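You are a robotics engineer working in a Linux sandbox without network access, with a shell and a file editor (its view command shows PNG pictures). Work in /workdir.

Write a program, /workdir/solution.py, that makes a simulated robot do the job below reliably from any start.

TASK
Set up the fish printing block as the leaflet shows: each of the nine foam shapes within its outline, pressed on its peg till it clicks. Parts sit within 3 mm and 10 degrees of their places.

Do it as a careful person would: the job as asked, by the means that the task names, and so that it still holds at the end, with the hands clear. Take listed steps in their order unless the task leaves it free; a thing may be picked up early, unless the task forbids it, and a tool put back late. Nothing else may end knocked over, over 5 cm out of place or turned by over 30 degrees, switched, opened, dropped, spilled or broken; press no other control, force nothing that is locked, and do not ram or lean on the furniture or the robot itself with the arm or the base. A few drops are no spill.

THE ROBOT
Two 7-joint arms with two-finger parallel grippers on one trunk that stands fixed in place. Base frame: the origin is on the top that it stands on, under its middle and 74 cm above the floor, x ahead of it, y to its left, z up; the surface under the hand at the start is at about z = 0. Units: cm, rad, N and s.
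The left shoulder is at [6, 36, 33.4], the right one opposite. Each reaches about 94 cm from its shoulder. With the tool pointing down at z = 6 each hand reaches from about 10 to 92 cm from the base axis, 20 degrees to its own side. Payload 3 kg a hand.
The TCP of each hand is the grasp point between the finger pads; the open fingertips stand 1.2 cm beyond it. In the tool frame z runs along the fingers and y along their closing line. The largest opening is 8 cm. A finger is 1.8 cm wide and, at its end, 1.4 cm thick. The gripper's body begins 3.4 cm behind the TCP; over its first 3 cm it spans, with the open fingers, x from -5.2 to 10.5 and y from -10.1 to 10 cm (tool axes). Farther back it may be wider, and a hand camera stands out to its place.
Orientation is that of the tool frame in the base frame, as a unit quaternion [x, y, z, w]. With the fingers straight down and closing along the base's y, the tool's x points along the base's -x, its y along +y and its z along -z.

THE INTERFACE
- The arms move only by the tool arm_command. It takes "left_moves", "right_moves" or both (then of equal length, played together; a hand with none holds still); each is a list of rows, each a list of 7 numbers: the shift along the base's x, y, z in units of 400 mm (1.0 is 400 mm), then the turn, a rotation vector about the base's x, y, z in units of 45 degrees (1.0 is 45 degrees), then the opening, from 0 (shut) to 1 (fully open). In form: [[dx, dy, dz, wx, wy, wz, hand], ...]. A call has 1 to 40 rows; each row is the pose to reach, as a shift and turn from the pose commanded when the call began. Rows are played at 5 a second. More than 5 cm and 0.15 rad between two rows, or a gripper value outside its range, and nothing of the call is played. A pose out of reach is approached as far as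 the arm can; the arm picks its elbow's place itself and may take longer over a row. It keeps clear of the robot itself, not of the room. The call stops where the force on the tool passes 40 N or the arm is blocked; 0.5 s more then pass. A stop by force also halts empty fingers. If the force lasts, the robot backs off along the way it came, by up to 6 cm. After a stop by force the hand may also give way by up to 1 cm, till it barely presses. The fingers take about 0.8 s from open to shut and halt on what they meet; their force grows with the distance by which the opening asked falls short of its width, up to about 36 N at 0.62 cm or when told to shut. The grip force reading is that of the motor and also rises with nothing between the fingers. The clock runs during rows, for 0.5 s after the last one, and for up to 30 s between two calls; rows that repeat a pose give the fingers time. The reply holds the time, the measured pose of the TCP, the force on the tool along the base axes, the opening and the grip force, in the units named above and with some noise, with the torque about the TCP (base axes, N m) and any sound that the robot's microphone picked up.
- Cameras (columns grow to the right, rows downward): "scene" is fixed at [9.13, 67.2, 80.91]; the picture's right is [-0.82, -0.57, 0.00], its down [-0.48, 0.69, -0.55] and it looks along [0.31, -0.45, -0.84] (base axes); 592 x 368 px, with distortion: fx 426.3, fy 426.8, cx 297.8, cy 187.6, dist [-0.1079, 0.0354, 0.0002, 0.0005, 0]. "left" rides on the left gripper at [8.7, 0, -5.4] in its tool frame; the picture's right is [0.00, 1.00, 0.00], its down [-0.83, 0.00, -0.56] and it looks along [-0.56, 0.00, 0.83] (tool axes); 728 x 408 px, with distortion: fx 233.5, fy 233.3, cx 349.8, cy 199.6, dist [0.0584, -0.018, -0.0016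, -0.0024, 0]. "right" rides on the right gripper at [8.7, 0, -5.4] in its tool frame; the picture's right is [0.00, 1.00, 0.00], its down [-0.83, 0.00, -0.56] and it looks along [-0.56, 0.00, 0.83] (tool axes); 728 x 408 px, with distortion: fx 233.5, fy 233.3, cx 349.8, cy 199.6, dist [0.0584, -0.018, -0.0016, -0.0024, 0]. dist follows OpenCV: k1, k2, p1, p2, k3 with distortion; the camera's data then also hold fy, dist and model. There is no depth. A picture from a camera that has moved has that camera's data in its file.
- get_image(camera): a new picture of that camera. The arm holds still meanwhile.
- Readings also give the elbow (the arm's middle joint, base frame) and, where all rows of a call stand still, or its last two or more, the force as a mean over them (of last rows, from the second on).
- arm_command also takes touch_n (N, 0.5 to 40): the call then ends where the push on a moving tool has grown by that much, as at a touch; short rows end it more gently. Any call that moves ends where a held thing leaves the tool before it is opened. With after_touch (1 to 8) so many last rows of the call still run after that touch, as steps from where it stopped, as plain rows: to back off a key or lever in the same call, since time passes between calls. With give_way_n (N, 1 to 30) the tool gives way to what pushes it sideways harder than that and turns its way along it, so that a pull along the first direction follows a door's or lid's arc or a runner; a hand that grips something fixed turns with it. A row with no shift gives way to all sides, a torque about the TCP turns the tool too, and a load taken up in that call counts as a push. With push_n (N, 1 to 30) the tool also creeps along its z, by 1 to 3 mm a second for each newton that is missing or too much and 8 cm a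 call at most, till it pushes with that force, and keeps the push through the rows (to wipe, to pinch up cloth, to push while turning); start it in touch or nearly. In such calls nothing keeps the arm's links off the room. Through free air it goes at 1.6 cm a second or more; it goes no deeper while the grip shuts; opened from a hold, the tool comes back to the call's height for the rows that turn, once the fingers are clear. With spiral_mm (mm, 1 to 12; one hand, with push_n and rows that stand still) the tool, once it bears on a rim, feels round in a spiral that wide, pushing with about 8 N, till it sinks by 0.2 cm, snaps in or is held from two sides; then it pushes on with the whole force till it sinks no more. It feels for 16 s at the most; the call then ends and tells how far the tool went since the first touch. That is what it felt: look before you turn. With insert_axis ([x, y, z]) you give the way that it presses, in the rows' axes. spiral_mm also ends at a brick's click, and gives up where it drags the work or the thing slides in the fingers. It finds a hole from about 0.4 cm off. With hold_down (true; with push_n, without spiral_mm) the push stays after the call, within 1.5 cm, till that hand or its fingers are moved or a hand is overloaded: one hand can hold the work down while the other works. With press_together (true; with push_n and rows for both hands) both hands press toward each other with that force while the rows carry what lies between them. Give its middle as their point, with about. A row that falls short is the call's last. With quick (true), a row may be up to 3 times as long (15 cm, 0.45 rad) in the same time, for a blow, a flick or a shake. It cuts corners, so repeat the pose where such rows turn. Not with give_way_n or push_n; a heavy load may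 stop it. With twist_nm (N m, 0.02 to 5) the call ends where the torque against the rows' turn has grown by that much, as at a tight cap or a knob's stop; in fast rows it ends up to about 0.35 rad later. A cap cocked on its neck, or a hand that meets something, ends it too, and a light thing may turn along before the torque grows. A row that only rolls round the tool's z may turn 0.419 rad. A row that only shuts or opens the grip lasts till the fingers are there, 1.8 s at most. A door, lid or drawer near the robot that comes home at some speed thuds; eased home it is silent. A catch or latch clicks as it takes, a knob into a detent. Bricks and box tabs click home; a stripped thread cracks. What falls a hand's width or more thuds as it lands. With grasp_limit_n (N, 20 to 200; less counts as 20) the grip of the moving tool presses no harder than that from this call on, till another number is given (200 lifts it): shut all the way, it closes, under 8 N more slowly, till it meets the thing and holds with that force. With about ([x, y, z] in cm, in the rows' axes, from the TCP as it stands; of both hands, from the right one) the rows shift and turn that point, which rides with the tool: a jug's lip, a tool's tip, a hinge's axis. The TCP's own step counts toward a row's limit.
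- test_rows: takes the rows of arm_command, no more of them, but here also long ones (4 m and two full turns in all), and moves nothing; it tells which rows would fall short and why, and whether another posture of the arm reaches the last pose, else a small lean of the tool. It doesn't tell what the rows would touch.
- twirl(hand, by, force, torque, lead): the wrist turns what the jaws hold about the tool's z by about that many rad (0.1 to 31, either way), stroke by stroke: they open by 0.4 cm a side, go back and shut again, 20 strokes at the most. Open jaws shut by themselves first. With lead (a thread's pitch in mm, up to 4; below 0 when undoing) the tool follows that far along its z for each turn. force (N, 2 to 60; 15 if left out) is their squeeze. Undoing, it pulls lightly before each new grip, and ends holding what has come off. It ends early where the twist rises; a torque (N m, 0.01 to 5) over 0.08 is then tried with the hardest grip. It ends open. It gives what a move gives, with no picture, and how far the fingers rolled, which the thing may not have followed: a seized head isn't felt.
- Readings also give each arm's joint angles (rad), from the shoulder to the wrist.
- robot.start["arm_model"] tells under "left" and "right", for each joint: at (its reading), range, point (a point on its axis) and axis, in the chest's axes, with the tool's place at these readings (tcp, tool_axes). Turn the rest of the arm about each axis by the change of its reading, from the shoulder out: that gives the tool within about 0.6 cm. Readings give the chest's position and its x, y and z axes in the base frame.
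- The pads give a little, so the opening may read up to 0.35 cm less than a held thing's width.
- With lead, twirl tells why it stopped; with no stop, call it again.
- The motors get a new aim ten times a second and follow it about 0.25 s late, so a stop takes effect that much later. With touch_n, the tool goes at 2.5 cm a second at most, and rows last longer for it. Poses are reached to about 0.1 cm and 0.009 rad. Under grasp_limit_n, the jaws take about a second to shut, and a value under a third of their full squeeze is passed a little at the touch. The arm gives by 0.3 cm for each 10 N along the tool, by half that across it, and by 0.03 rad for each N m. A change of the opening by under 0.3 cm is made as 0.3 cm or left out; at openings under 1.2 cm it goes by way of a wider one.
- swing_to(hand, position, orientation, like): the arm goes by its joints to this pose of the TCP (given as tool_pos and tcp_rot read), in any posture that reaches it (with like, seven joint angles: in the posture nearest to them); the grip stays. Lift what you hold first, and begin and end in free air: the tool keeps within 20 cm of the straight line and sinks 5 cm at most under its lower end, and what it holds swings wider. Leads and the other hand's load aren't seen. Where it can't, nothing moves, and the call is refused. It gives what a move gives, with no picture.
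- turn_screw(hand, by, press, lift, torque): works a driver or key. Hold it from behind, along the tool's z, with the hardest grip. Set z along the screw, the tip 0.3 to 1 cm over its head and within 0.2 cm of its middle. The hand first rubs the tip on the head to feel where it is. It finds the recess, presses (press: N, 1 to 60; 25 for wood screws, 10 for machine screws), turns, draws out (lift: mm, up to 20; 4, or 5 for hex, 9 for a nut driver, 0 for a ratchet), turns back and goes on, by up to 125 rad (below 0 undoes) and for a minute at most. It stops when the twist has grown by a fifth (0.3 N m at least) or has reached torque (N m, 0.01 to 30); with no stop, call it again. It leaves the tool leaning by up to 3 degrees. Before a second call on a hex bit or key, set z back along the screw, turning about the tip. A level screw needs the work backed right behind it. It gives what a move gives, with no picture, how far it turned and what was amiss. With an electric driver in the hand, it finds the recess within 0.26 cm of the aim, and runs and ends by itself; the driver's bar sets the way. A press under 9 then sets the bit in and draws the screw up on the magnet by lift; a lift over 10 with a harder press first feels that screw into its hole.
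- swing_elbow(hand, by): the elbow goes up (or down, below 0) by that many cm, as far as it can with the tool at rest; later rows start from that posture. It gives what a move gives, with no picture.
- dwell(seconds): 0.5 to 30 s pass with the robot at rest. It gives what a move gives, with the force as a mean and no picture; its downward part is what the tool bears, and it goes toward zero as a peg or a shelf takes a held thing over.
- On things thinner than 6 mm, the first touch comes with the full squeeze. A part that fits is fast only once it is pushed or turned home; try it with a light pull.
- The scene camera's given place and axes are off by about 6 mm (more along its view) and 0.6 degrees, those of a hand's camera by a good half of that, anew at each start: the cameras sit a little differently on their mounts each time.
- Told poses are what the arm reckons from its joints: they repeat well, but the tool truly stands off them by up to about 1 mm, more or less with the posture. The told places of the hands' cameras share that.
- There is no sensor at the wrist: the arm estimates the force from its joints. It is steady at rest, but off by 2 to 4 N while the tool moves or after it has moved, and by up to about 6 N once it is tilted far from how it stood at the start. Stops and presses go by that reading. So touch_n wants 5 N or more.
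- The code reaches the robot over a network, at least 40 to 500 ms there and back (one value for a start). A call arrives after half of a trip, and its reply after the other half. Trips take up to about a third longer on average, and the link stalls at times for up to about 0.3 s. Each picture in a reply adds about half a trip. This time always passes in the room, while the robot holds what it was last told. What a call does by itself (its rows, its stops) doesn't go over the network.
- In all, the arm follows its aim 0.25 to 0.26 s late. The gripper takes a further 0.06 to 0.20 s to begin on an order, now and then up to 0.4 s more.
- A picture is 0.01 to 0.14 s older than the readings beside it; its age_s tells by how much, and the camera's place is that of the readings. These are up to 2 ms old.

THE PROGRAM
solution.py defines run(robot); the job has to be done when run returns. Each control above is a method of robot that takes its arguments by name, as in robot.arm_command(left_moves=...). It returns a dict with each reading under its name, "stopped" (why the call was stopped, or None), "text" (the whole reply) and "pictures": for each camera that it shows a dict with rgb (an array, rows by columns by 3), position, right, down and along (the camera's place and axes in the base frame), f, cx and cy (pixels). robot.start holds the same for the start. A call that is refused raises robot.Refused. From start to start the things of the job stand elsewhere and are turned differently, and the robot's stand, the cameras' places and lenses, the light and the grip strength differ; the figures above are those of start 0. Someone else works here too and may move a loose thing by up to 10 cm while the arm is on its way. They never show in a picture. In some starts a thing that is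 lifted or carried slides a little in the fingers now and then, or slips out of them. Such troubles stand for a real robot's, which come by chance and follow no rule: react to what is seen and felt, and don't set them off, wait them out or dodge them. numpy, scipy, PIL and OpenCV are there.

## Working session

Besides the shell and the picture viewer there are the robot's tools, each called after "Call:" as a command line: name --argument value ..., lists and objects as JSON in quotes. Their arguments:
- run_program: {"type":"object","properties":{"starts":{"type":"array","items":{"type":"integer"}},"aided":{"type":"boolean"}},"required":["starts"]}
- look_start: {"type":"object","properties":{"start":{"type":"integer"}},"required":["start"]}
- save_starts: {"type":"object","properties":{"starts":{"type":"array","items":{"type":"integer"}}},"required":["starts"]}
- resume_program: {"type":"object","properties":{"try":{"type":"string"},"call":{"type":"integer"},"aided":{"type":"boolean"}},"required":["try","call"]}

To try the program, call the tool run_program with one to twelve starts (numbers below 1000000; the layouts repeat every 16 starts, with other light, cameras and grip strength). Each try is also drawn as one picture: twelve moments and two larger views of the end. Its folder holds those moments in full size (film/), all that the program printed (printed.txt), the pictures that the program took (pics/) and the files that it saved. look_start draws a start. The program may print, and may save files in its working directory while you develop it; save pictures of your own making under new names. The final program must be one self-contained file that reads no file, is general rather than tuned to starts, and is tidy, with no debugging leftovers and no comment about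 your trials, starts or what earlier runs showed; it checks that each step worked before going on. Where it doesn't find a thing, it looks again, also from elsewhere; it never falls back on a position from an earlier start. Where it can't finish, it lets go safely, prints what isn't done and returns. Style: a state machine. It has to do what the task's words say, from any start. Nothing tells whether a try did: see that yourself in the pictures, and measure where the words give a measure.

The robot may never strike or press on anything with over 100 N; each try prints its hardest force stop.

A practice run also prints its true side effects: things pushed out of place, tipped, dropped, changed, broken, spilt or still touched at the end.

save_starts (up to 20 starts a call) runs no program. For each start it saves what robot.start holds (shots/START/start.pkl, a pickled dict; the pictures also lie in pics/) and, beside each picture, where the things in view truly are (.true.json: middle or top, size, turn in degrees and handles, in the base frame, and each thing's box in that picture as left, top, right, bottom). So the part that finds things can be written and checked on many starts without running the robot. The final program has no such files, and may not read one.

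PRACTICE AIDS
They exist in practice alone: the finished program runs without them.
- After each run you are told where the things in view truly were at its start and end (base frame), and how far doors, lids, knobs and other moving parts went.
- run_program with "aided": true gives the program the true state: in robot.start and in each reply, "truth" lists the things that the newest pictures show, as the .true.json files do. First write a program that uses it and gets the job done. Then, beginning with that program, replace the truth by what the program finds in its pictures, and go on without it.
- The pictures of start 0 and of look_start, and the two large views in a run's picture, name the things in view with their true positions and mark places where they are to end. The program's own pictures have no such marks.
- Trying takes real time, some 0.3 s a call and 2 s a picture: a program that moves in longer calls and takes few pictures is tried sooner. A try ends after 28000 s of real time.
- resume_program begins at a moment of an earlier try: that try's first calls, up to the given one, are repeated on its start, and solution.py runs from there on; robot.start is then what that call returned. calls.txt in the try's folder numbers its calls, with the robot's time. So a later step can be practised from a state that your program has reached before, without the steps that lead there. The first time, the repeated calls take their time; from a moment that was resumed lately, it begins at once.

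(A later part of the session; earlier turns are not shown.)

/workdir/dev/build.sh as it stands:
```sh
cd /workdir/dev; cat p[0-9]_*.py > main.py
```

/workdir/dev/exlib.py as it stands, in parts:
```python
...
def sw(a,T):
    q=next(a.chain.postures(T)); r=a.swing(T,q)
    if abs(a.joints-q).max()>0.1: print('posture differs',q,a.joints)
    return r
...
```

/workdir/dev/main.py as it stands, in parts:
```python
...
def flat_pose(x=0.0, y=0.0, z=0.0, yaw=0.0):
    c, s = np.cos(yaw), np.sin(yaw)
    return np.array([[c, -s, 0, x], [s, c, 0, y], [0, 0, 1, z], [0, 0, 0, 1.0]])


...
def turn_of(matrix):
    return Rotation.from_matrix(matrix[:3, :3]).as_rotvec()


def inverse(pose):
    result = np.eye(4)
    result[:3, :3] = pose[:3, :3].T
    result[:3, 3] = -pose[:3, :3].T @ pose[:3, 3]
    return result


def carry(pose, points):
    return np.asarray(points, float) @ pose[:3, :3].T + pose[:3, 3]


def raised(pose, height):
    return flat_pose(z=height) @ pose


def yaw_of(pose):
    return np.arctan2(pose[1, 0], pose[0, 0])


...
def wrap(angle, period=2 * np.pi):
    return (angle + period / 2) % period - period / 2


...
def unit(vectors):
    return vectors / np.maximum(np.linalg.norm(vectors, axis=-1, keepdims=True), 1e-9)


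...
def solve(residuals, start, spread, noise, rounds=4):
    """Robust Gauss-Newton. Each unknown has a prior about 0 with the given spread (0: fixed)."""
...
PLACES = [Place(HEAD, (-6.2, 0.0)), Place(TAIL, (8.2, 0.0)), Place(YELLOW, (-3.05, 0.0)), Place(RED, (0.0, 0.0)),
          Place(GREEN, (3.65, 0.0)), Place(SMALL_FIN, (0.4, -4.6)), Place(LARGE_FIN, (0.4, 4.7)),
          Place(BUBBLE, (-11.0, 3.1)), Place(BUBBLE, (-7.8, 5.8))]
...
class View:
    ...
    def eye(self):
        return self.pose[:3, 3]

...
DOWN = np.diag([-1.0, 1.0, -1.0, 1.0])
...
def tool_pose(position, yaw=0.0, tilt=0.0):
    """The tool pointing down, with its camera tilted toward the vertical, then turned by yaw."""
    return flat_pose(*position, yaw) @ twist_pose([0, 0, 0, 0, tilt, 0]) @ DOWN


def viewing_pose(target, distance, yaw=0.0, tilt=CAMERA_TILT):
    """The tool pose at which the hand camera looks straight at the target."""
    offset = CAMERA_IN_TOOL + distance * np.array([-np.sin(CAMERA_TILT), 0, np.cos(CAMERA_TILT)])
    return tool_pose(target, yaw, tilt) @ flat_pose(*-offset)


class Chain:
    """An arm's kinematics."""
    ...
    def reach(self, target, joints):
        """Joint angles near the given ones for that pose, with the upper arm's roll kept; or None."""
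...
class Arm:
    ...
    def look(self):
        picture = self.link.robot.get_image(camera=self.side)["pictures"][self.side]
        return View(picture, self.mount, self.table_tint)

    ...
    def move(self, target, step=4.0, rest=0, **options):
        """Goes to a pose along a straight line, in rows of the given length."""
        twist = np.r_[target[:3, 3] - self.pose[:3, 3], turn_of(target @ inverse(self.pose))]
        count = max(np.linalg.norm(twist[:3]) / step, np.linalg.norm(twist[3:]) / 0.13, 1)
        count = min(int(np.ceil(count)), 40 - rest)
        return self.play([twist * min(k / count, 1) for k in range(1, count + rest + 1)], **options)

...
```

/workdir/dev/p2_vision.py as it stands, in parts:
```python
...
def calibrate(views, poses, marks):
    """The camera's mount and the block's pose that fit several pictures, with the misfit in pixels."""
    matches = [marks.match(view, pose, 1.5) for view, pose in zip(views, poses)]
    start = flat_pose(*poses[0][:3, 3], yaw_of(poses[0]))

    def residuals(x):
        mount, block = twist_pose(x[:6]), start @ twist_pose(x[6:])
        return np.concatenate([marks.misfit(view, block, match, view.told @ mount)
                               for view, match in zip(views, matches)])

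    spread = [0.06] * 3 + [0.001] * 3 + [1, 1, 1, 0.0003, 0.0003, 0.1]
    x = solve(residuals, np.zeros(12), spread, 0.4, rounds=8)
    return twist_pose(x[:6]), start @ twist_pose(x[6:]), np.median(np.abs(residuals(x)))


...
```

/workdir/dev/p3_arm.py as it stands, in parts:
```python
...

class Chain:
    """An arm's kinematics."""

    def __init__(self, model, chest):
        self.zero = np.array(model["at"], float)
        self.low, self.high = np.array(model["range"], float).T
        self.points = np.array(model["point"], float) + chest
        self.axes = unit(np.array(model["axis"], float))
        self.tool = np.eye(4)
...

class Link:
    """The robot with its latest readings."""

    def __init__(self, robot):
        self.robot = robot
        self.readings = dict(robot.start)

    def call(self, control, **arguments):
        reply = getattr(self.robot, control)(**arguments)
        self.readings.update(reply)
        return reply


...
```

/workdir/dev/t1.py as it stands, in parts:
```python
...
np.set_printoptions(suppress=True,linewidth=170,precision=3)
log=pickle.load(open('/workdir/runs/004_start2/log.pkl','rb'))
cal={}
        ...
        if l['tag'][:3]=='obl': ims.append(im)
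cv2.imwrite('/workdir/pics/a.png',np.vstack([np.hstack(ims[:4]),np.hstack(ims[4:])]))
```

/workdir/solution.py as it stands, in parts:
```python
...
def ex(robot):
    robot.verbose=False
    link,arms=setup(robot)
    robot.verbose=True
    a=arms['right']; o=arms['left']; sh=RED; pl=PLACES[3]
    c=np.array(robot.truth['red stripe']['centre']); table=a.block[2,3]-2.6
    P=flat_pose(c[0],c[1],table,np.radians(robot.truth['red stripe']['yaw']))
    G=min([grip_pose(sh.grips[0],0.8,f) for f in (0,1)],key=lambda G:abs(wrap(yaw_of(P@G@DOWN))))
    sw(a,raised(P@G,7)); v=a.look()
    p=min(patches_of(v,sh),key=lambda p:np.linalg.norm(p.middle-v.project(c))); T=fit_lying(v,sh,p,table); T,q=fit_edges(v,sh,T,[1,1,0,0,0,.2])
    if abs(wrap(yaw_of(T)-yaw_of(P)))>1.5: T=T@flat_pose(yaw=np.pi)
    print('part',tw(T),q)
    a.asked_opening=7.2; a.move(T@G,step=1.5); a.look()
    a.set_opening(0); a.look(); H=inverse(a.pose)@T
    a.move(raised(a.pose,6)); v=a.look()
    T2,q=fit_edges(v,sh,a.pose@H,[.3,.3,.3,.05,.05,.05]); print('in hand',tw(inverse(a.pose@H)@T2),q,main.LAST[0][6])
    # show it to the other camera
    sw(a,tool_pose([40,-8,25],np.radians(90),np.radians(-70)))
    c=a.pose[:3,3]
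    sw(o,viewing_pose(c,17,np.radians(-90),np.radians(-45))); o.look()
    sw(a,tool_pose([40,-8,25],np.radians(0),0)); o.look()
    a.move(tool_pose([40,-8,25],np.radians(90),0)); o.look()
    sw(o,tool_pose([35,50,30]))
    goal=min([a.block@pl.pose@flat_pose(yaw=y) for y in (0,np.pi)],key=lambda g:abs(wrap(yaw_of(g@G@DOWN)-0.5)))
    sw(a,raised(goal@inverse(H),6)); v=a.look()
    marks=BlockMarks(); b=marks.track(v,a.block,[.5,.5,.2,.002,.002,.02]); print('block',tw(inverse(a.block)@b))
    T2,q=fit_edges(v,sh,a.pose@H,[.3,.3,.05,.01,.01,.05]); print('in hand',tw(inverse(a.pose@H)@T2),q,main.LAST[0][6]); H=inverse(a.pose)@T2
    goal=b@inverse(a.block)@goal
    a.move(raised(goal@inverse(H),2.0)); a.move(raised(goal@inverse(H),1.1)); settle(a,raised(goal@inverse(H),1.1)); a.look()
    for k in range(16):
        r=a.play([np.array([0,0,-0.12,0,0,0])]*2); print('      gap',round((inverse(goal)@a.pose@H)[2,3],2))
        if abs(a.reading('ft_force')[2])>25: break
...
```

```bash
cd /workdir; cat > dev/t2.py <<'EOF'
import sys,pickle,time; sys.path.insert(0,'/workdir/dev')
from exlib import *
s=pickle.load(open('/workdir/shots/2/start.pkl','rb'))
ch=Chain(s['arm_model']['right'],np.array(s['chest position']))
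for z in (2,9,20):
  for r in (18,22,25,29,35,60,70,78):
    T=tool_pose([6+r,-36,z]); out=[]
    for roll in (0,0.4,0.8,1.2):
        q=ch.reach(T,np.array([-roll,0.3,roll,2.2,0,1.1,0])); out.append(None if q is None else q.round(2))
    print(z,r,out[0],out[2])
EOF
python3 dev/t2.py
```

```text
2 18 [-0.    0.3   0.    3.26 -0.   -0.42  0.  ] [-0.65  0.44  0.8   3.21  0.71 -0.49 -0.54]
2 22 [-0.    0.26  0.    3.17 -0.   -0.28  0.  ] [-0.59  0.39  0.8   3.09  0.9  -0.35 -0.7 ]
2 25 [-0.    0.25  0.    3.09 -0.   -0.2   0.  ] [-0.55  0.41  0.8   2.94  1.27 -0.31 -1.04]
2 29 [-0.    0.26  0.    2.99 -0.   -0.11  0.  ] [-1.19  0.46  0.8   2.81 -1.58  0.33  1.14]
2 35 [ 0.    0.31  0.    2.82  0.    0.01 -0.  ] [-1.1   0.53  0.8   2.68 -1.37  0.38  0.99]
2 60 [-0.    0.67  0.    1.99  0.    0.48 -0.  ] [-0.79  0.93  0.8   1.91 -1.    0.76  0.61]
2 70 [-0.    0.9   0.    1.53  0.    0.71 -0.  ] [-0.62  1.14  0.8   1.47 -0.94  0.94  0.46]
2 78 [-0.    1.21  0.    0.94  0.    0.99 -0.  ] [-0.38  1.38  0.8   0.89 -0.88  1.15  0.28]
9 18 [ 0.   -0.49  0.    3.4   0.    0.23 -0.  ] [-0.21 -0.49  0.8   3.32  1.13  0.38 -0.56]
9 22 [ 0.   -0.31  0.    3.27  0.    0.18 -0.  ] [-0.4  -0.33  0.8   3.21  0.96  0.29 -0.57]
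9 25 [ 0.   -0.21  0.    3.18  0.    0.18 -0.  ] [-0.51 -0.24  0.8   3.13  0.78  0.25 -0.49]
9 29 [ 0.   -0.11  0.    3.06  0.    0.2  -0.  ] [-0.65 -0.14  0.8   3.04  0.47  0.22 -0.31]
9 35 [ 0.    0.02  0.    2.88  0.    0.25 -0.  ] [-0.82  0.02  0.8   2.88 -0.06  0.25  0.04]
9 60 [-0.    0.52  0.    2.03  0.    0.6  -0.  ] [-0.77  0.72  0.8   1.98 -0.76  0.76  0.48]
9 70 [-0.    0.77  0.    1.57  0.    0.8  -0.  ] [-0.62  0.98  0.8   1.53 -0.8   0.98  0.42]
9 78 [-0.    1.07  0.    1.01  0.    1.06 -0.  ] [-0.41  1.24  0.8   0.97 -0.81  1.2   0.28]
20 18 [-0.   -1.38  0.    3.34 -0.    1.19 -0.  ] [-0.39 -1.53  0.8   3.29  0.81  1.43 -0.5 ]
20 22 [-0.   -1.01  0.    3.23 -0.    0.93 -0.  ] [-0.51 -1.2   0.8   3.18  0.81  1.17 -0.53]
20 25 [-0.   -0.82  0.    3.14  0.    0.81 -0.  ] [-0.57 -1.    0.8   3.09  0.78  1.03 -0.53]
20 29 [-0.   -0.61  0.    3.03  0.    0.72 -0.  ] [-0.64 -0.78  0.8   2.99  0.7   0.89 -0.49]
20 35 [-0.   -0.38  0.    2.85  0.    0.67 -0.  ] [-0.71 -0.5   0.8   2.83  0.53  0.75 -0.38]
20 60 [-0.    0.31  0.    2.01  0.    0.82 -0.  ] [-0.75  0.44  0.8   2.   -0.41  0.87  0.27]
20 70 [-0.    0.6   0.    1.56  0.    0.99 -0.  ] [-0.61  0.77  0.8   1.53 -0.6   1.1   0.32]
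20 78 [-0.    0.93  0.    0.98  0.    1.23 -0.  ] [-0.4   1.08  0.8   0.95 -0.71  1.34  0.25]
```

```bash
cd /workdir; python3 - <<'EOF'
s=open('dev/p3_arm.py').read()
a=s.index('class Chain:'); b=s.index('class Link:')
new='''def rotations(axis, angles):
    return Rotation.from_rotvec(np.multiply.outer(angles, axis)).as_matrix()


def turned(matrices, vectors):
    return (matrices @ np.asarray(vectors)[..., None])[..., 0]


def angle_about(axis, start, end):
    """The turn about an axis that brings one vector toward another."""
    return np.arctan2(np.cross(start, end) @ axis, (start * end).sum(-1) - (start @ axis) * (end @ axis))


def angles_about_two(first, second, start, end, branch):
    """Turns about two crossing axes (the second one acts first) from one vector to another, and if they exist."""
    cosine, across = first @ second, np.cross(first, second)
    a = (end @ first - cosine * (start @ second)) / (1 - cosine ** 2)
    b = (start @ second - cosine * (end @ first)) / (1 - cosine ** 2)
    square = ((start * start).sum(-1) - a * a - b * b - 2 * a * b * cosine) / (across @ across)
    between = (a[:, None] * first + b[:, None] * second
               + (branch * np.sqrt(np.maximum(square, 0)))[:, None] * across)
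    return angle_about(first, between, end), angle_about(second, start, between), square > -1e-3


class Chain:
    """An arm's kinematics: three axes meet at the shoulder, the fifth and sixth at the wrist."""

    ROOM = np.array([0.15, 0.15, 0.15, 0.06, 0.15, 0.12, 0.2])
    ROLLS = np.r_[0.0, np.outer(np.r_[0.05, 0.12, np.arange(0.25, 3.1, 0.2)], (1, -1)).ravel()]

    def __init__(self, model, chest):
        self.zero = np.array(model["at"], float)
        self.low, self.high = np.array(model["range"], float).T
        self.points = np.array(model["point"], float) + chest
        self.axes = unit(np.array(model["axis"], float))
        self.tool = flat_pose(*(np.array(model["tcp"]) + chest))
        self.tool[:3, :3] = Rotation.from_matrix(np.array(model["tool_axes"]).T).as_matrix()
        self.shoulder, self.wrist = self.points[0], self.points[4]

    def forward(self, joints):
        """The tool's pose, and a point and the axis of each joint."""
        pose, points, axes = np.eye(4), np.empty((7, 3)), np.empty((7, 3))
        step = np.eye(4)
        for i, angle in enumerate(joints - self.zero):
            points[i], axes[i] = pose[:3, :3] @ self.points[i] + pose[:3, 3], pose[:3, :3] @ self.axes[i]
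            step[:3, :3] = cv2.Rodrigues(self.axes[i] * angle)[0]
            step[:3, 3] = self.points[i] - step[:3, :3] @ self.points[i]
            pose = pose @ step
        return pose @ self.tool, points, axes

    def leeway(self, joints):
        """How near a joint comes to its limit, as a share of the room that it should keep."""
        return (np.minimum(joints - self.low, self.high - joints) / self.ROOM).min(-1)

    def follow(self, joints, target):
        """The posture in which a short straight move to the target ends, or None."""
        joints = np.array(joints, float)
        for _ in range(25):
            pose, points, axes = self.forward(joints)
            error = np.r_[(target[:3, 3] - pose[:3, 3]) / 30, turn_of(target @ inverse(pose))]
            if np.abs(error).max() < 2e-3:
                return joints if self.leeway(joints) > 0.5 else None
            jacobian = np.hstack([np.cross(axes, pose[:3, 3] - points) / 30, axes]).T
            step = jacobian.T @ np.linalg.solve(jacobian @ jacobian.T + 1e-3 * np.eye(6), error)
            joints += step * min(1.0, 0.15 / np.abs(step).max())
        return None

    def awkwardness(self, joints):
        """0 for an upright arm with room in all joints."""
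        tight = np.maximum(2.5 - np.minimum(joints - self.low, self.high - joints) / self.ROOM, 0)
        return 0.8 * joints[..., 2] ** 2 + 0.25 * joints[..., 4] ** 2 + 0.25 * (tight ** 2).sum(-1)

    def postures(self, target):
        """The postures that reach a pose, the least awkward first."""
        axes, shoulder, wrist = self.axes, self.shoulder, self.wrist
        offset, reference = target[:3, 3] - shoulder, self.points[6] - wrist
        swivel = np.arctan2(offset[1], offset[0]) - np.arctan2(reference[1], reference[0])
        plain_roll = (yaw_of(target) - yaw_of(self.tool) - swivel) * np.sign(axes[6, 2])
        roll = np.tile(plain_roll + self.ROLLS, 4)
        wrist_branch, shoulder_branch = np.repeat([(1, 1), (1, -1), (-1, 1), (-1, -1)], len(self.ROLLS), axis=0).T
        whole = target @ inverse(self.tool)
        unroll = rotations(axes[6], -roll)
        rotation = whole[:3, :3] @ unroll
        span = carry(whole, self.points[6] + turned(unroll, wrist - self.points[6])) - shoulder

        fore, upper = wrist - self.points[3], shoulder - self.points[3]
        cosine = (fore @ fore + upper @ upper - (span * span).sum(1)) / (2 * np.linalg.norm(fore) * np.linalg.norm(upper))
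        bend = angle_about(axes[3], fore, upper) - np.arccos(np.clip(cosine, -1, 1))
        seen = turned(rotations(axes[3], -bend), upper) - fore
        fifth, sixth, exists = angles_about_two(axes[4], axes[5], turned(rotation.transpose(0, 2, 1), -span), seen,
                                                wrist_branch)
        rest = rotation @ (rotations(axes[3], bend) @ rotations(axes[4], fifth)
                           @ rotations(axes[5], sixth)).transpose(0, 2, 1)
        first, second, _ = angles_about_two(axes[0], axes[1], np.tile(axes[2], (len(roll), 1)), rest @ axes[2],
                                            shoulder_branch)
        last = (rotations(axes[0], first) @ rotations(axes[1], second)).transpose(0, 2, 1) @ rest
        third = angle_about(axes[2], axes[1], last @ axes[1])

        middle = (self.low + self.high) / 2
        joints = middle + wrap(self.zero + np.c_[first, second, third, bend, fifth, sixth, roll] - middle)
        joints = joints[exists & (np.abs(cosine) < 0.995) & (self.leeway(joints) >= 1) & (np.abs(joints[:, 2]) < 1.7)]
        return joints[np.argsort(self.awkwardness(joints))]


'''
open('dev/p3_arm.py','w').write(s[:a]+new+s[b:])
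s=open('dev/exlib.py').read().replace("next(a.chain.postures(T))","a.chain.postures(T)[0]"); open('dev/exlib.py','w').write(s)
EOF
sh dev/build.sh; cat > dev/t2.py <<'EOF'
import sys,pickle,time; sys.path.insert(0,'/workdir/dev')
from exlib import *
s=pickle.load(open('/workdir/shots/2/start.pkl','rb'))
for h,y in (('right',-36),('left',36)):
  ch=Chain(s['arm_model'][h],np.array(s['chest position']))
  for r in (16,19,22,25,29,35,60,78,81) if h=='right' else (22,40):
    T=tool_pose([6+r,y,9],0.3); t=time.time(); Q=ch.postures(T); t=time.time()-t
    err=max([np.abs(ch.forward(q)[0]-T).max() for q in Q]+[0])
    ok=[(q,ch.follow(q,raised(T,-7))) for q in Q]; ok=[o for o in ok if o[1] is not None]
    print(h,r,len(Q),len(ok),round(err,3),round(t,4),*( [ok[0][0].round(2),ok[0][1].round(2),ch.awkwardness(ok[0][0]).round(2)] if ok else []))
EOF
python3 dev/t2.py
```

```text
right 16 1 0 0.006 0.001
right 19 11 6 0.008 0.0008 [-1.31  0.18  1.55  2.9   2.47 -0.3  -2.55] [ 0.42  0.29 -0.09  2.88  2.38  0.04 -2.34] 3.48
right 22 4 4 0.007 0.0008 [-0.95  0.18  1.13  2.78  2.6  -0.33 -2.75] [ 0.25  0.31  0.06  2.81  2.24 -0.03 -2.23] 2.88
right 25 4 4 0.006 0.0008 [-0.8   0.24  0.97  2.69  2.57 -0.37 -2.75] [-0.02  0.36  0.29  2.73  2.17 -0.12 -2.22] 2.63
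right 29 5 5 0.007 0.0009 [ 1.94  0.6  -1.56  2.94  1.3   0.63 -1.15] [ 1.47  0.66 -1.02  2.81  1.66  0.55 -1.42] 2.57
right 35 13 13 0.007 0.0009 [ 0.    0.02 -0.    2.88  0.    0.25 -0.3 ] [ 0.    0.31  0.    2.82  0.    0.01 -0.3 ] 0.0
right 60 11 11 0.005 0.0008 [ 0.    0.52 -0.    2.03  0.    0.6  -0.3 ] [ 0.    0.67 -0.    1.99  0.    0.48 -0.3 ] 0.0
right 78 7 7 0.003 0.0008 [ 0.    1.07 -0.    1.01  0.    1.06 -0.3 ] [ 0.    1.21 -0.    0.93  0.    0.99 -0.3 ] 0.0
right 81 0 0 0 0.0007
left 22 5 3 0.002 0.0006 [-0.95  0.18  1.13  2.78  2.6  -0.33 -2.15] [ 0.25  0.31  0.06  2.81  2.24 -0.03 -1.63] 2.88
left 40 13 13 0.002 0.0008 [ 0.    0.11 -0.    2.72  0.    0.3   0.3 ] [ 0.    0.36 -0.    2.67  0.    0.11  0.3 ] 0.0
```

```bash
cd /workdir; python3 - <<'EOF'
s=open('solution.py').read()
s=s.replace("a=arms['right']; o=arms['left']","a=arms['left']; o=arms['right']")
s=s.replace("tool_pose([40,-8,25],np.radians(90),np.radians(-70))","tool_pose([40,8,25],np.radians(-90),np.radians(-70))").replace("viewing_pose(c,17,np.radians(-90),np.radians(-45))","viewing_pose(c,19,np.radians(90),np.radians(-50))")
s=s.replace("[40,-8,25]","[40,8,25]").replace("sw(o,tool_pose([35,50,30]))","o.move(flat_pose(0,-15,5)@o.pose); sw(o,tool_pose([35,-50,30]))").replace("np.radians(90),0)","np.radians(-90),0)")
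open('solution.py','w').write(s)
EOF
```

```text
(no output)
```

Call:
run_program --starts '[2]' --aided true

```text
start 2: the program crashed; ended at 48 s after 35 calls; force stops 0; side effects: fb waist is still touched; picture: runs/006_start2/film.png
truly, at the start (base frame, cm): printing block middle [38.1, 1.3, 1.7], turned -86.0 degrees; fish head middle [13.6, -13.1, 0.9], turned 134.0 degrees; yellow stripe middle [43.6, 26.0, 0.9], turned 52.0 degrees; red stripe middle [30.1, -19.9, 0.9], turned -128.0 degrees; green stripe middle [18.2, 0.5, 0.9], turned -174.0 degrees; fish tail middle [26.0, 31.8, 0.9], turned -116.0 degrees; large fin middle [45.5, -25.3, 0.9], turned -11.0 degrees; small fin middle [51.0, 35.2, 0.9], turned -49.0 degrees; bubble middle [24.5, -0.7, 0.9], turned -102.0 degrees; bubble middle [30.0, -26.5, 0.9], turned 25.0 degrees; printing block leaflet middle [66.6, 5.8, 13.3], turned -94.0 degrees
truly, at the end (base frame, cm): printing block middle [38.1, 1.3, 1.7], turned -86.0 degrees; fish head middle [13.6, -13.1, 0.9], turned 134.0 degrees; yellow stripe middle [43.6, 26.0, 0.9], turned 52.0 degrees; red stripe middle [30.1, -19.9, 6.9], turned -128.0 degrees; green stripe middle [18.2, 0.5, 0.9], turned -174.0 degrees; fish tail middle [26.0, 31.8, 0.9], turned -116.0 degrees; large fin middle [45.5, -25.3, 0.9], turned -11.0 degrees; small fin middle [51.0, 35.2, 0.9], turned -49.0 degrees; bubble middle [24.5, -0.7, 0.9], turned -102.0 degrees; bubble middle [30.0, -26.5, 0.9], turned 25.0 degrees; printing block leaflet middle [66.6, 5.8, 13.3], turned -94.0 degrees
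left mount [ 0.207 -0.282  0.008] [ 0.052 -0.079  0.118] block [38.15   1.246  2.677] -86.12581389807507 0.10716787767818566
right mount [ 0.073 -0.072  0.202] [ 0.161  0.238 -0.209] block [38.182  1.365  2.621] -85.73317769722797 0.11214399448665124
   26 swing l t 42.2 [30.06, -19.9, 9.17] F [0.8, -0.5, -1.0] op 7.99 0.0 
   pic 27
part [  30.06  -20.      0.08   -0.     -0.   -127.64] 0.8723404255319149
   28 arm_c l t 44.0 [30.15, -20.01, 2.19] F [-0.1, -0.8, 1.3] op 7.22 0.1 
   pic 29
   30 arm_c l t 46.1 [30.12, -19.99, 2.18] F [0.1, -0.8, 1.2] op 5.51 33.2 
   pic 31
   32 arm_c l t 47.3 [30.1, -19.92, 8.17] F [0.7, 0.2, 0.7] op 5.51 32.6 
   pic 33
in hand [-0.12 -0.03 -0.11  0.27 -1.48 -0.17] 0.9148936170212766 0.017223887950836517
   REFUSED swing_to it found no way there; nothing moved
Traceback (most recent call last):
  File "solution.py", line 6, in run
    try: ex(robot)
         ~~^^^^^^^
  File "solution.py", line 25, in ex
    sw(a,tool_pose([40,8,25],np.radians(-90),np.radians(-70)))
    ~~^^^^^^^^^^^^^^^^^^^^^^^^^^^^^^^^^^^^^^^^^^^^^^^^^^^^^^^^
  File "/workdir/dev/exlib.py", line 5, in sw
    q=a.chain.postures(T)[0]; r=a.swing(T,q)
                                ~~~~~~~^^^^^
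  File "/workdir/dev/main.py", line 697, in swing
    return self.link.call("swing_to", hand=self.side, position=target[:3, 3].tolist(), like=joints.tolist(),
           ~~~~~~~~~~~~~~^^^^^^^^^^^^^^^^^^^^^^^^^^^^^^^^^^^^^^^^^^^^^^^^^^^^^^^^^^^^^^^^^^^^^^^^^^^^^^^^^^^
  File "/workdir/dev/main.py", line 645, in call
    reply = getattr(self.robot, control)(**arguments)
  File "/workdir/dev/rec.py", line 10, in f
    try: r = getattr(s.r, name)(**kw)
             ~~~~~~~~~~~~~~~~~~^^^^^^
Refused: it found no way there; nothing moved
```

```bash
cd /workdir; python3 - <<'EOF'
s=open('solution.py').read()
a=s.index("    sw(a,tool_pose([40,8,25],np.radians(-90),np.radians(-70)))"); b=s.index("    goal=min(")
s=s[:a]+"""    sw(a,tool_pose([36,8,25],np.radians(-90),0)); a.move(tool_pose([36,2,25],np.radians(-90),np.radians(-55)))
    c=a.pose[:3,3]
    sw(o,tool_pose([36,-20,25],np.radians(90),0)); o.move(viewing_pose(c,19,np.radians(90),np.radians(-55))); o.look()
    a.move(tool_pose([36,5,25],np.radians(-90),0)); o.look()
    a.move(tool_pose([36,5,25],np.radians(0),0)); o.look()
    o.move(tool_pose([36,-22,27],np.radians(90),0)); sw(o,tool_pose([35,-50,30]))
"""+s[b:]
open('solution.py','w').write(s)
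EOF
```

```text
(no output)
```

Call:
run_program --starts '[2]' --aided true

```text
start 2: the program ran to its end; ended at 98 s after 70 calls; force stops 0; side effects: none; picture: runs/007_start2/film.png
truly, at the start (base frame, cm): printing block middle [38.1, 1.3, 1.7], turned -86.0 degrees; fish head middle [13.6, -13.1, 0.9], turned 134.0 degrees; yellow stripe middle [43.6, 26.0, 0.9], turned 52.0 degrees; red stripe middle [30.1, -19.9, 0.9], turned -128.0 degrees; green stripe middle [18.2, 0.5, 0.9], turned -174.0 degrees; fish tail middle [26.0, 31.8, 0.9], turned -116.0 degrees; large fin middle [45.5, -25.3, 0.9], turned -11.0 degrees; small fin middle [51.0, 35.2, 0.9], turned -49.0 degrees; bubble middle [24.5, -0.7, 0.9], turned -102.0 degrees; bubble middle [30.0, -26.5, 0.9], turned 25.0 degrees; printing block leaflet middle [66.6, 5.8, 13.3], turned -94.0 degrees
truly, at the end (base frame, cm): printing block middle [38.3, 1.3, 1.7], turned -86.0 degrees; fish head middle [13.6, -13.1, 0.9], turned 134.0 degrees; yellow stripe middle [43.6, 26.0, 0.9], turned 52.0 degrees; red stripe middle [34.5, 5.8, 3.5], turned 70.0 degrees; green stripe middle [18.2, 0.5, 0.9], turned -174.0 degrees; fish tail middle [26.0, 31.8, 0.9], turned -116.0 degrees; large fin middle [45.5, -25.3, 0.9], turned -11.0 degrees; small fin middle [51.0, 35.2, 0.9], turned -49.0 degrees; bubble middle [24.5, -0.7, 0.9], turned -102.0 degrees; bubble middle [30.0, -26.5, 0.9], turned 25.0 degrees; printing block leaflet middle [66.6, 5.8, 13.3], turned -94.0 degrees
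1, 5.0, 25.03] F [0.8, -1.9, -1.2] op 5.51 32.8 
   pic 40
   41 arm_c l t 64.7 [35.98, 4.94, 24.99] F [1.2, -1.2, -0.3] op 5.51 32.9 
   pic 42
   43 arm_c r t 67.2 [35.98, -22.05, 26.98] F [-1.1, -0.7, 1.4] op 7.99 0.1 
   44 swing r t 69.5 [34.96, -50.02, 30.02] F [0.3, -0.4, 1.3] op 7.99 0.0 
   45 swing l t 72.1 [37.51, 5.58, 21.14] F [0.8, -1.0, -0.9] op 0.81 0.0 {'heard': 'thud', 'stopped (left hand)': 'the held thing left the tool; the commanded pose is now the measured o'}
posture differs [-0.211  0.394  0.959  2.452 -0.637  0.551 -3.372] [ 0.473 -0.141  0.3    2.573  0.058  0.709 -0.096]
   pic 46
block [ 0.02 -0.01  0.05 -0.11 -0.07 -0.14]
in hand [0. 0. 0. 0. 0. 0.] 0.0 0.021570513014566146
   47 arm_c l t 76.8 [38.11, 1.27, 6.83] F [0.1, -1.9, -0.9] op 0.0 25.0 
   48 arm_c l t 77.6 [38.15, 1.25, 6.0] F [-0.3, -1.8, -0.3] op 0.0 25.3 
settled 0 [ 0.003 -0.024 -0.065]
   pic 49
   50 arm_c l t 78.9 [38.16, 1.26, 5.78] F [-0.4, -1.7, 0.1] op 0.0 25.3 
      gap 0.95
   51 arm_c l t 79.9 [38.17, 1.25, 5.66] F [-0.3, -1.7, 1.0] op 0.0 26.0 
      gap 0.83
   52 arm_c l t 80.9 [38.17, 1.26, 5.59] F [-0.2, -1.6, 0.8] op 0.0 25.3 
      gap 0.76
   53 arm_c l t 81.9 [38.17, 1.25, 5.46] F [-0.6, -1.9, 0.7] op 0.0 25.0 
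      gap 0.63
   54 arm_c l t 82.9 [38.18, 1.25, 5.36] F [-0.4, -1.6, 0.7] op 0.0 25.7 
      gap 0.53
   55 arm_c l t 83.9 [38.15, 1.23, 5.22] F [-0.3, -1.3, 0.8] op 0.0 25.9 
      gap 0.39
   56 arm_c l t 84.9 [38.14, 1.24, 5.12] F [-0.3, -1.3, 1.0] op 0.0 25.2 
      gap 0.29
   57 arm_c l t 85.9 [38.17, 1.23, 5.02] F [-0.3, -1.1, 1.1] op 0.0 25.8 
      gap 0.19
   58 arm_c l t 86.9 [38.14, 1.22, 4.84] F [-0.2, -0.8, 1.5] op 0.0 25.5 
      gap 0.01
   59 arm_c l t 87.9 [38.16, 1.21, 4.74] F [0.2, -0.6, 1.6] op 0.0 25.4 
      gap -0.09
   60 arm_c l t 88.9 [38.16, 1.23, 4.65] F [0.2, -1.1, 1.8] op 0.0 25.7 
      gap -0.18
   61 arm_c l t 89.9 [38.16, 1.23, 4.65] F [-0.3, -0.2, 4.5] op 0.0 25.7 
      gap -0.18
   62 arm_c l t 91.0 [38.16, 1.23, 4.65] F [-2.0, 1.2, 10.5] op 0.0 25.9 
      gap -0.18
   63 arm_c l t 92.0 [38.16, 1.23, 4.65] F [-2.7, 1.9, 13.2] op 0.0 25.7 
      gap -0.18
   64 arm_c l t 93.0 [38.16, 1.23, 4.65] F [-3.4, 2.6, 16.2] op 0.0 25.5 
      gap -0.18
   65 arm_c l t 94.0 [38.16, 1.23, 4.65] F [-4.2, 3.4, 19.3] op 0.0 25.6 
      gap -0.18
   pic 66
   67 arm_c l t 96.4 [38.16, 1.27, 4.68] F [-1.7, -1.1, 0.7] op 6.36 0.1 
   68 arm_c l t 97.4 [38.16, 1.24, 9.98] F [0.3, -0.7, -1.6] op 6.36 0.0 
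   pic 69
```

```bash
cd /workdir; sed -n 3,18p runs/007_start2/printed.txt | cut -c1-200; cat > dev/show.py <<'EOF'
import sys,pickle,cv2,numpy as np
# show.py run idx[:cx,cy,half] ...
run=sys.argv[1]
import glob
run=glob.glob(f'/workdir/runs/{run}*')[0]
start,log=pickle.load(open(run+'/log.pkl','rb'))
ims=[]
for a in sys.argv[2:]:
    i,*crop=a.split(':'); p=list(log[int(i)][2]['pictures'].values())[0]; im=p['rgb'][:,:,::-1].copy()
    if crop:
        cx,cy,h=map(float,crop[0].split(',')); S=240/h
        im=cv2.warpAffine(im,np.array([[S,0,240-S*cx],[0,S,180-S*cy]]),(480,360),flags=cv2.INTER_CUBIC)
    else: im=cv2.copyMakeBorder(cv2.resize(im,(480,269),interpolation=cv2.INTER_AREA),0,91 if any(':' in x for x in sys.argv[2:]) else 0,0,0,0)
    im=cv2.convertScaleAbs(im,alpha=min(2,110/im[:269].mean())); im=cv2.rotate(im,cv2.ROTATE_180); cv2.putText(im,i,(4,16),0,0.6,(0,255,255),2); ims.append(im)
n=min(3,len(ims))
while len(ims)%n: ims.append(ims[0]*0)
cv2.imwrite('/workdir/pics/a.png',np.vstack([np.hstack(ims[k:k+n]) for k in range(0,len(ims),n)]))
EOF
python3 dev/show.py 007 29:350,300,120 31:350,300,120 33:350,300,120 38:350,200,70 40:350,210,120 42:350,210,120
```

```text
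   26 swing l t 42.2 [30.14, -19.92, 9.18] F [1.2, -0.1, -0.9] op 7.99 0.1 
   pic 27
part [  30.06  -19.98    0.08   -0.     -0.   -127.44] 0.9042553191489362
   28 arm_c l t 44.0 [30.07, -20.01, 2.19] F [0.6, -0.6, 1.2] op 7.22 0.1 
   pic 29
   30 arm_c l t 46.1 [30.06, -19.99, 2.18] F [0.6, -0.7, 1.2] op 5.51 33.4 
   pic 31
   32 arm_c l t 47.3 [29.97, -19.94, 8.15] F [0.9, 0.1, 0.5] op 5.51 33.1 
   pic 33
in hand [-0.01 -0.04 -0.08  0.55 -2.49 -0.56] 0.8297872340425532 0.021570513014566146
   34 swing l t 51.9 [35.98, 8.04, 24.99] F [-0.1, -0.9, -0.9] op 5.51 33.1 
   35 arm_c l t 54.1 [35.99, 1.97, 25.0] F [0.4, -0.7, -0.7] op 5.51 32.9 
   36 swing r t 56.4 [35.99, -19.96, 24.98] F [-1.3, -2.3, 0.2] op 7.99 0.0 
   37 arm_c r t 58.6 [36.03, -7.61, 29.32] F [-3.1, -1.5, 1.1] op 7.99 0.0 
   pic 38
   39 arm_c l t 61.2 [36.1, 5.0, 25.03] F [0.8, -1.9, -1.2] op 5.51 32.8 
```

View /workdir/pics/a.png

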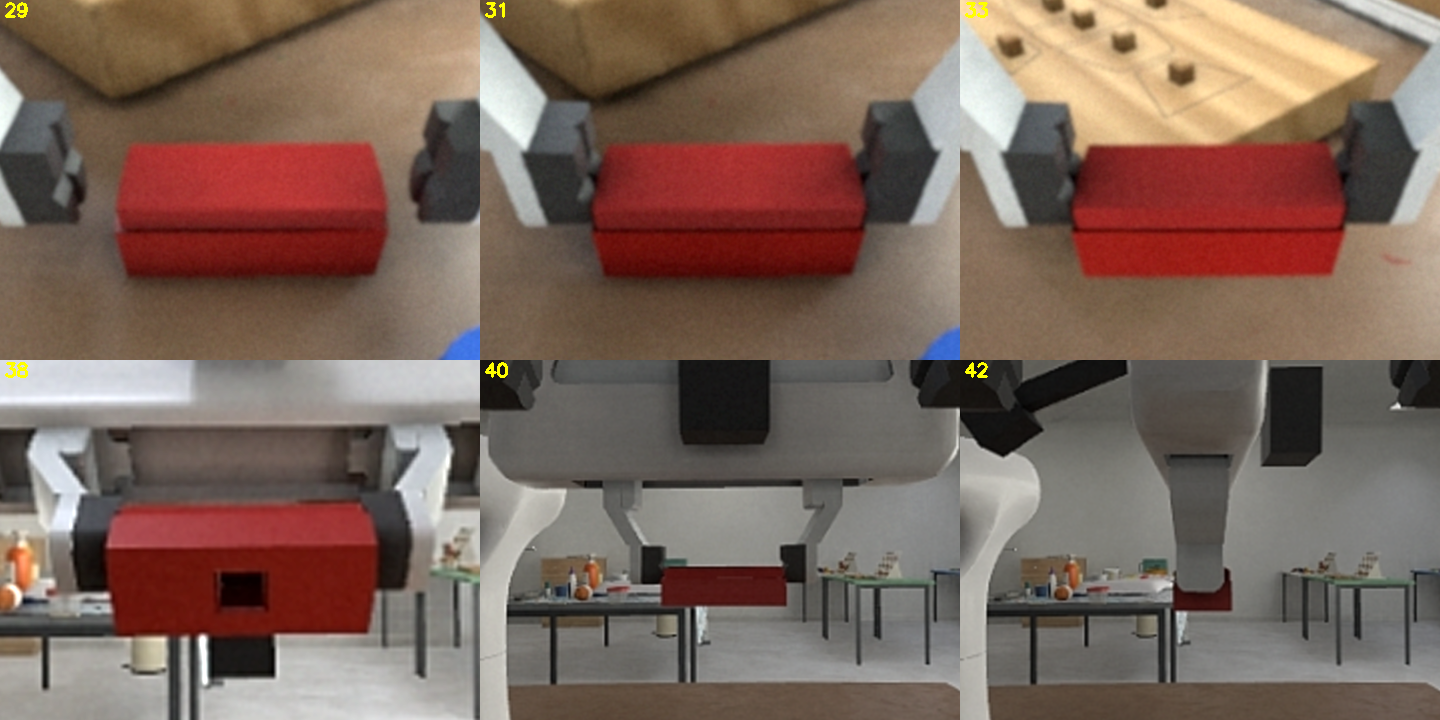

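```bash
cd /workdir; sed -i 's/grip_pose(sh.grips\[0\],0.8,f)/grip_pose(sh.grips[0],1.3,f)/' solution.py; python3 - <<'EOF'
s=open('solution.py').read()
s=s.replace("    goal=min([a.block@pl.pose@flat_pose(yaw=y) for y in (0,np.pi)],key=lambda g:abs(wrap(yaw_of(g@G@DOWN)-0.5)))","    goal=min([a.block@PLACES[4].pose@flat_pose(yaw=y) for y in (0,np.pi)],key=lambda g:abs(wrap(yaw_of(g@G@DOWN)-0.5)))\n    goal=goal@inverse(PLACES[4].pose)@PLACES[4].pose")
open('solution.py','w').write(s)
EOF
grep -n "goal" solution.py | head -3
```

```text
31:    goal=min([a.block@PLACES[4].pose@flat_pose(yaw=y) for y in (0,np.pi)],key=lambda g:abs(wrap(yaw_of(g@G@DOWN)-0.5)))
32:    goal=goal@inverse(PLACES[4].pose)@PLACES[4].pose
33:    sw(a,raised(goal@inverse(H),6)); v=a.look()
```

Call:
run_program --starts '[2]' --aided true

```text
start 2: the program ran to its end; ended at 96 s after 70 calls; force stops 0; side effects: none; picture: runs/008_start2/film.png
truly, at the start (base frame, cm): printing block middle [38.1, 1.3, 1.7], turned -86.0 degrees; fish head middle [13.6, -13.1, 0.9], turned 134.0 degrees; yellow stripe middle [43.6, 26.0, 0.9], turned 52.0 degrees; red stripe middle [30.1, -19.9, 0.9], turned -128.0 degrees; green stripe middle [18.2, 0.5, 0.9], turned -174.0 degrees; fish tail middle [26.0, 31.8, 0.9], turned -116.0 degrees; large fin middle [45.5, -25.3, 0.9], turned -11.0 degrees; small fin middle [51.0, 35.2, 0.9], turned -49.0 degrees; bubble middle [24.5, -0.7, 0.9], turned -102.0 degrees; bubble middle [30.0, -26.5, 0.9], turned 25.0 degrees; printing block leaflet middle [66.6, 5.8, 13.3], turned -94.0 degrees
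truly, at the end (base frame, cm): printing block middle [38.1, 1.3, 1.7], turned -86.0 degrees; yellow stripe middle [43.6, 26.0, 0.9], turned 52.0 degrees; red stripe middle [38.4, -2.3, 3.5], turned -86.0 degrees; green stripe middle [18.2, 0.5, 0.9], turned -174.0 degrees; fish tail middle [26.0, 31.8, 0.9], turned -116.0 degrees; large fin middle [45.5, -25.3, 0.9], turned -11.0 degrees; small fin middle [51.0, 35.2, 0.9], turned -49.0 degrees; bubble middle [24.5, -0.7, 0.9], turned -102.0 degrees; bubble middle [30.0, -26.5, 0.9], turned 25.0 degrees; printing block leaflet middle [66.6, 5.8, 13.3], turned -94.0 degrees
[0.1, -1.2, -0.7] op 5.55 33.2 
   36 swing r t 56.2 [35.98, -20.01, 24.99] F [-1.7, -2.2, -0.5] op 7.99 0.1 
   37 arm_c r t 58.4 [36.12, -7.59, 29.29] F [-2.9, -1.4, 1.5] op 7.99 0.2 
   pic 38
   39 arm_c l t 61.0 [36.03, 5.04, 25.02] F [0.4, -1.8, -0.9] op 5.51 32.3 
   pic 40
   41 arm_c l t 64.4 [36.0, 5.03, 24.98] F [0.8, -2.0, -0.8] op 5.51 32.9 
   pic 42
   43 arm_c r t 66.8 [35.97, -21.96, 27.05] F [0.2, 0.5, 0.6] op 7.99 0.0 
   44 swing r t 69.1 [34.98, -50.01, 30.03] F [0.4, 0.3, 1.4] op 7.99 0.1 
   45 swing l t 75.4 [38.47, -2.32, 10.36] F [0.4, -0.5, 0.1] op 5.51 33.0 
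   pic 46
block [-0.02 -0.03 -0.01  0.14 -0.16 -0.01]
in hand [-0.15  0.05 -0.09  0.06 -2.22  0.37] 0.8936170212765957 -0.10988977051096743
   47 arm_c l t 76.5 [38.34, -2.55, 6.42] F [0.3, -1.7, -0.6] op 5.51 32.7 
   48 arm_c l t 77.4 [38.34, -2.54, 5.56] F [0.1, -1.4, -1.2] op 5.51 33.2 
   49 arm_c l t 78.2 [38.39, -2.63, 5.52] F [0.6, -0.8, -1.0] op 5.51 32.5 
   50 arm_c l t 79.0 [38.43, -2.51, 5.5] F [0.6, -1.3, -0.6] op 5.51 32.8 
   51 arm_c l t 79.8 [38.36, -2.57, 5.5] F [0.3, -1.3, -0.1] op 5.51 32.8 
settled 3 [0.01  0.02  0.032]
   pic 52
   53 arm_c l t 81.0 [38.33, -2.56, 5.38] F [0.4, -1.7, 0.0] op 5.51 32.4 
      gap 0.95
   54 arm_c l t 82.0 [38.34, -2.55, 5.29] F [0.3, -1.5, 0.4] op 5.51 33.3 
      gap 0.86
   55 arm_c l t 83.0 [38.34, -2.56, 5.15] F [-0.2, -1.1, 0.6] op 5.51 32.7 
      gap 0.72
   56 arm_c l t 84.0 [38.34, -2.55, 5.06] F [-0.1, -0.9, 0.7] op 5.51 32.8 
      gap 0.63
   57 arm_c l t 85.0 [38.34, -2.54, 4.99] F [0.4, -0.7, 1.0] op 5.51 32.7 
      gap 0.56
   58 arm_c l t 86.0 [38.34, -2.55, 4.99] F [-0.1, -0.1, 3.7] op 5.51 32.3 
      gap 0.56
   59 arm_c l t 87.0 [38.35, -2.55, 4.98] F [-0.7, 0.9, 6.8] op 5.51 33.1 
      gap 0.55
   60 arm_c l t 88.1 [38.35, -2.55, 4.98] F [-1.9, 2.5, 12.4] op 5.51 32.4 
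      gap 0.55
   61 arm_c l t 89.1 [38.36, -2.55, 4.97] F [-2.5, 3.3, 15.2] op 5.51 32.2 
      gap 0.54
   62 arm_c l t 90.1 [38.36, -2.54, 4.97] F [-3.1, 4.0, 18.1] op 5.51 32.9 
      gap 0.54
   63 arm_c l t 91.1 [38.37, -2.54, 4.96] F [-3.6, 4.7, 20.8] op 5.51 32.7 
      gap 0.53
   64 arm_c l t 92.1 [38.38, -2.54, 4.95] F [-4.1, 5.6, 23.6] op 5.51 32.7 
      gap 0.52
   65 arm_c l t 93.1 [38.38, -2.54, 4.95] F [-2.8, 7.0, 26.3] op 5.51 32.9 
      gap 0.52
   pic 66
   67 arm_c l t 95.1 [38.39, -2.54, 4.91] F [0.7, -0.1, 0.7] op 6.44 0.2 
   68 arm_c l t 96.1 [38.35, -2.52, 9.92] F [-0.2, -0.9, -0.7] op 6.44 0.2 
   pic 69
```

```bash
cd /workdir; d=$(ls -d runs/* | tail -1); sed -n '22,$p' $d/printed.txt | cut -c1-200 | head -12
```

```text
   43 arm_c r t 66.8 [35.97, -21.96, 27.05] F [0.2, 0.5, 0.6] op 7.99 0.0 
   44 swing r t 69.1 [34.98, -50.01, 30.03] F [0.4, 0.3, 1.4] op 7.99 0.1 
   45 swing l t 75.4 [38.47, -2.32, 10.36] F [0.4, -0.5, 0.1] op 5.51 33.0 
   pic 46
block [-0.02 -0.03 -0.01  0.14 -0.16 -0.01]
in hand [-0.15  0.05 -0.09  0.06 -2.22  0.37] 0.8936170212765957 -0.10988977051096743
   47 arm_c l t 76.5 [38.34, -2.55, 6.42] F [0.3, -1.7, -0.6] op 5.51 32.7 
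   48 arm_c l t 77.4 [38.34, -2.54, 5.56] F [0.1, -1.4, -1.2] op 5.51 33.2 
   49 arm_c l t 78.2 [38.39, -2.63, 5.52] F [0.6, -0.8, -1.0] op 5.51 32.5 
   50 arm_c l t 79.0 [38.43, -2.51, 5.5] F [0.6, -1.3, -0.6] op 5.51 32.8 
   51 arm_c l t 79.8 [38.36, -2.57, 5.5] F [0.3, -1.3, -0.1] op 5.51 32.8 
settled 3 [0.01  0.02  0.032]
```

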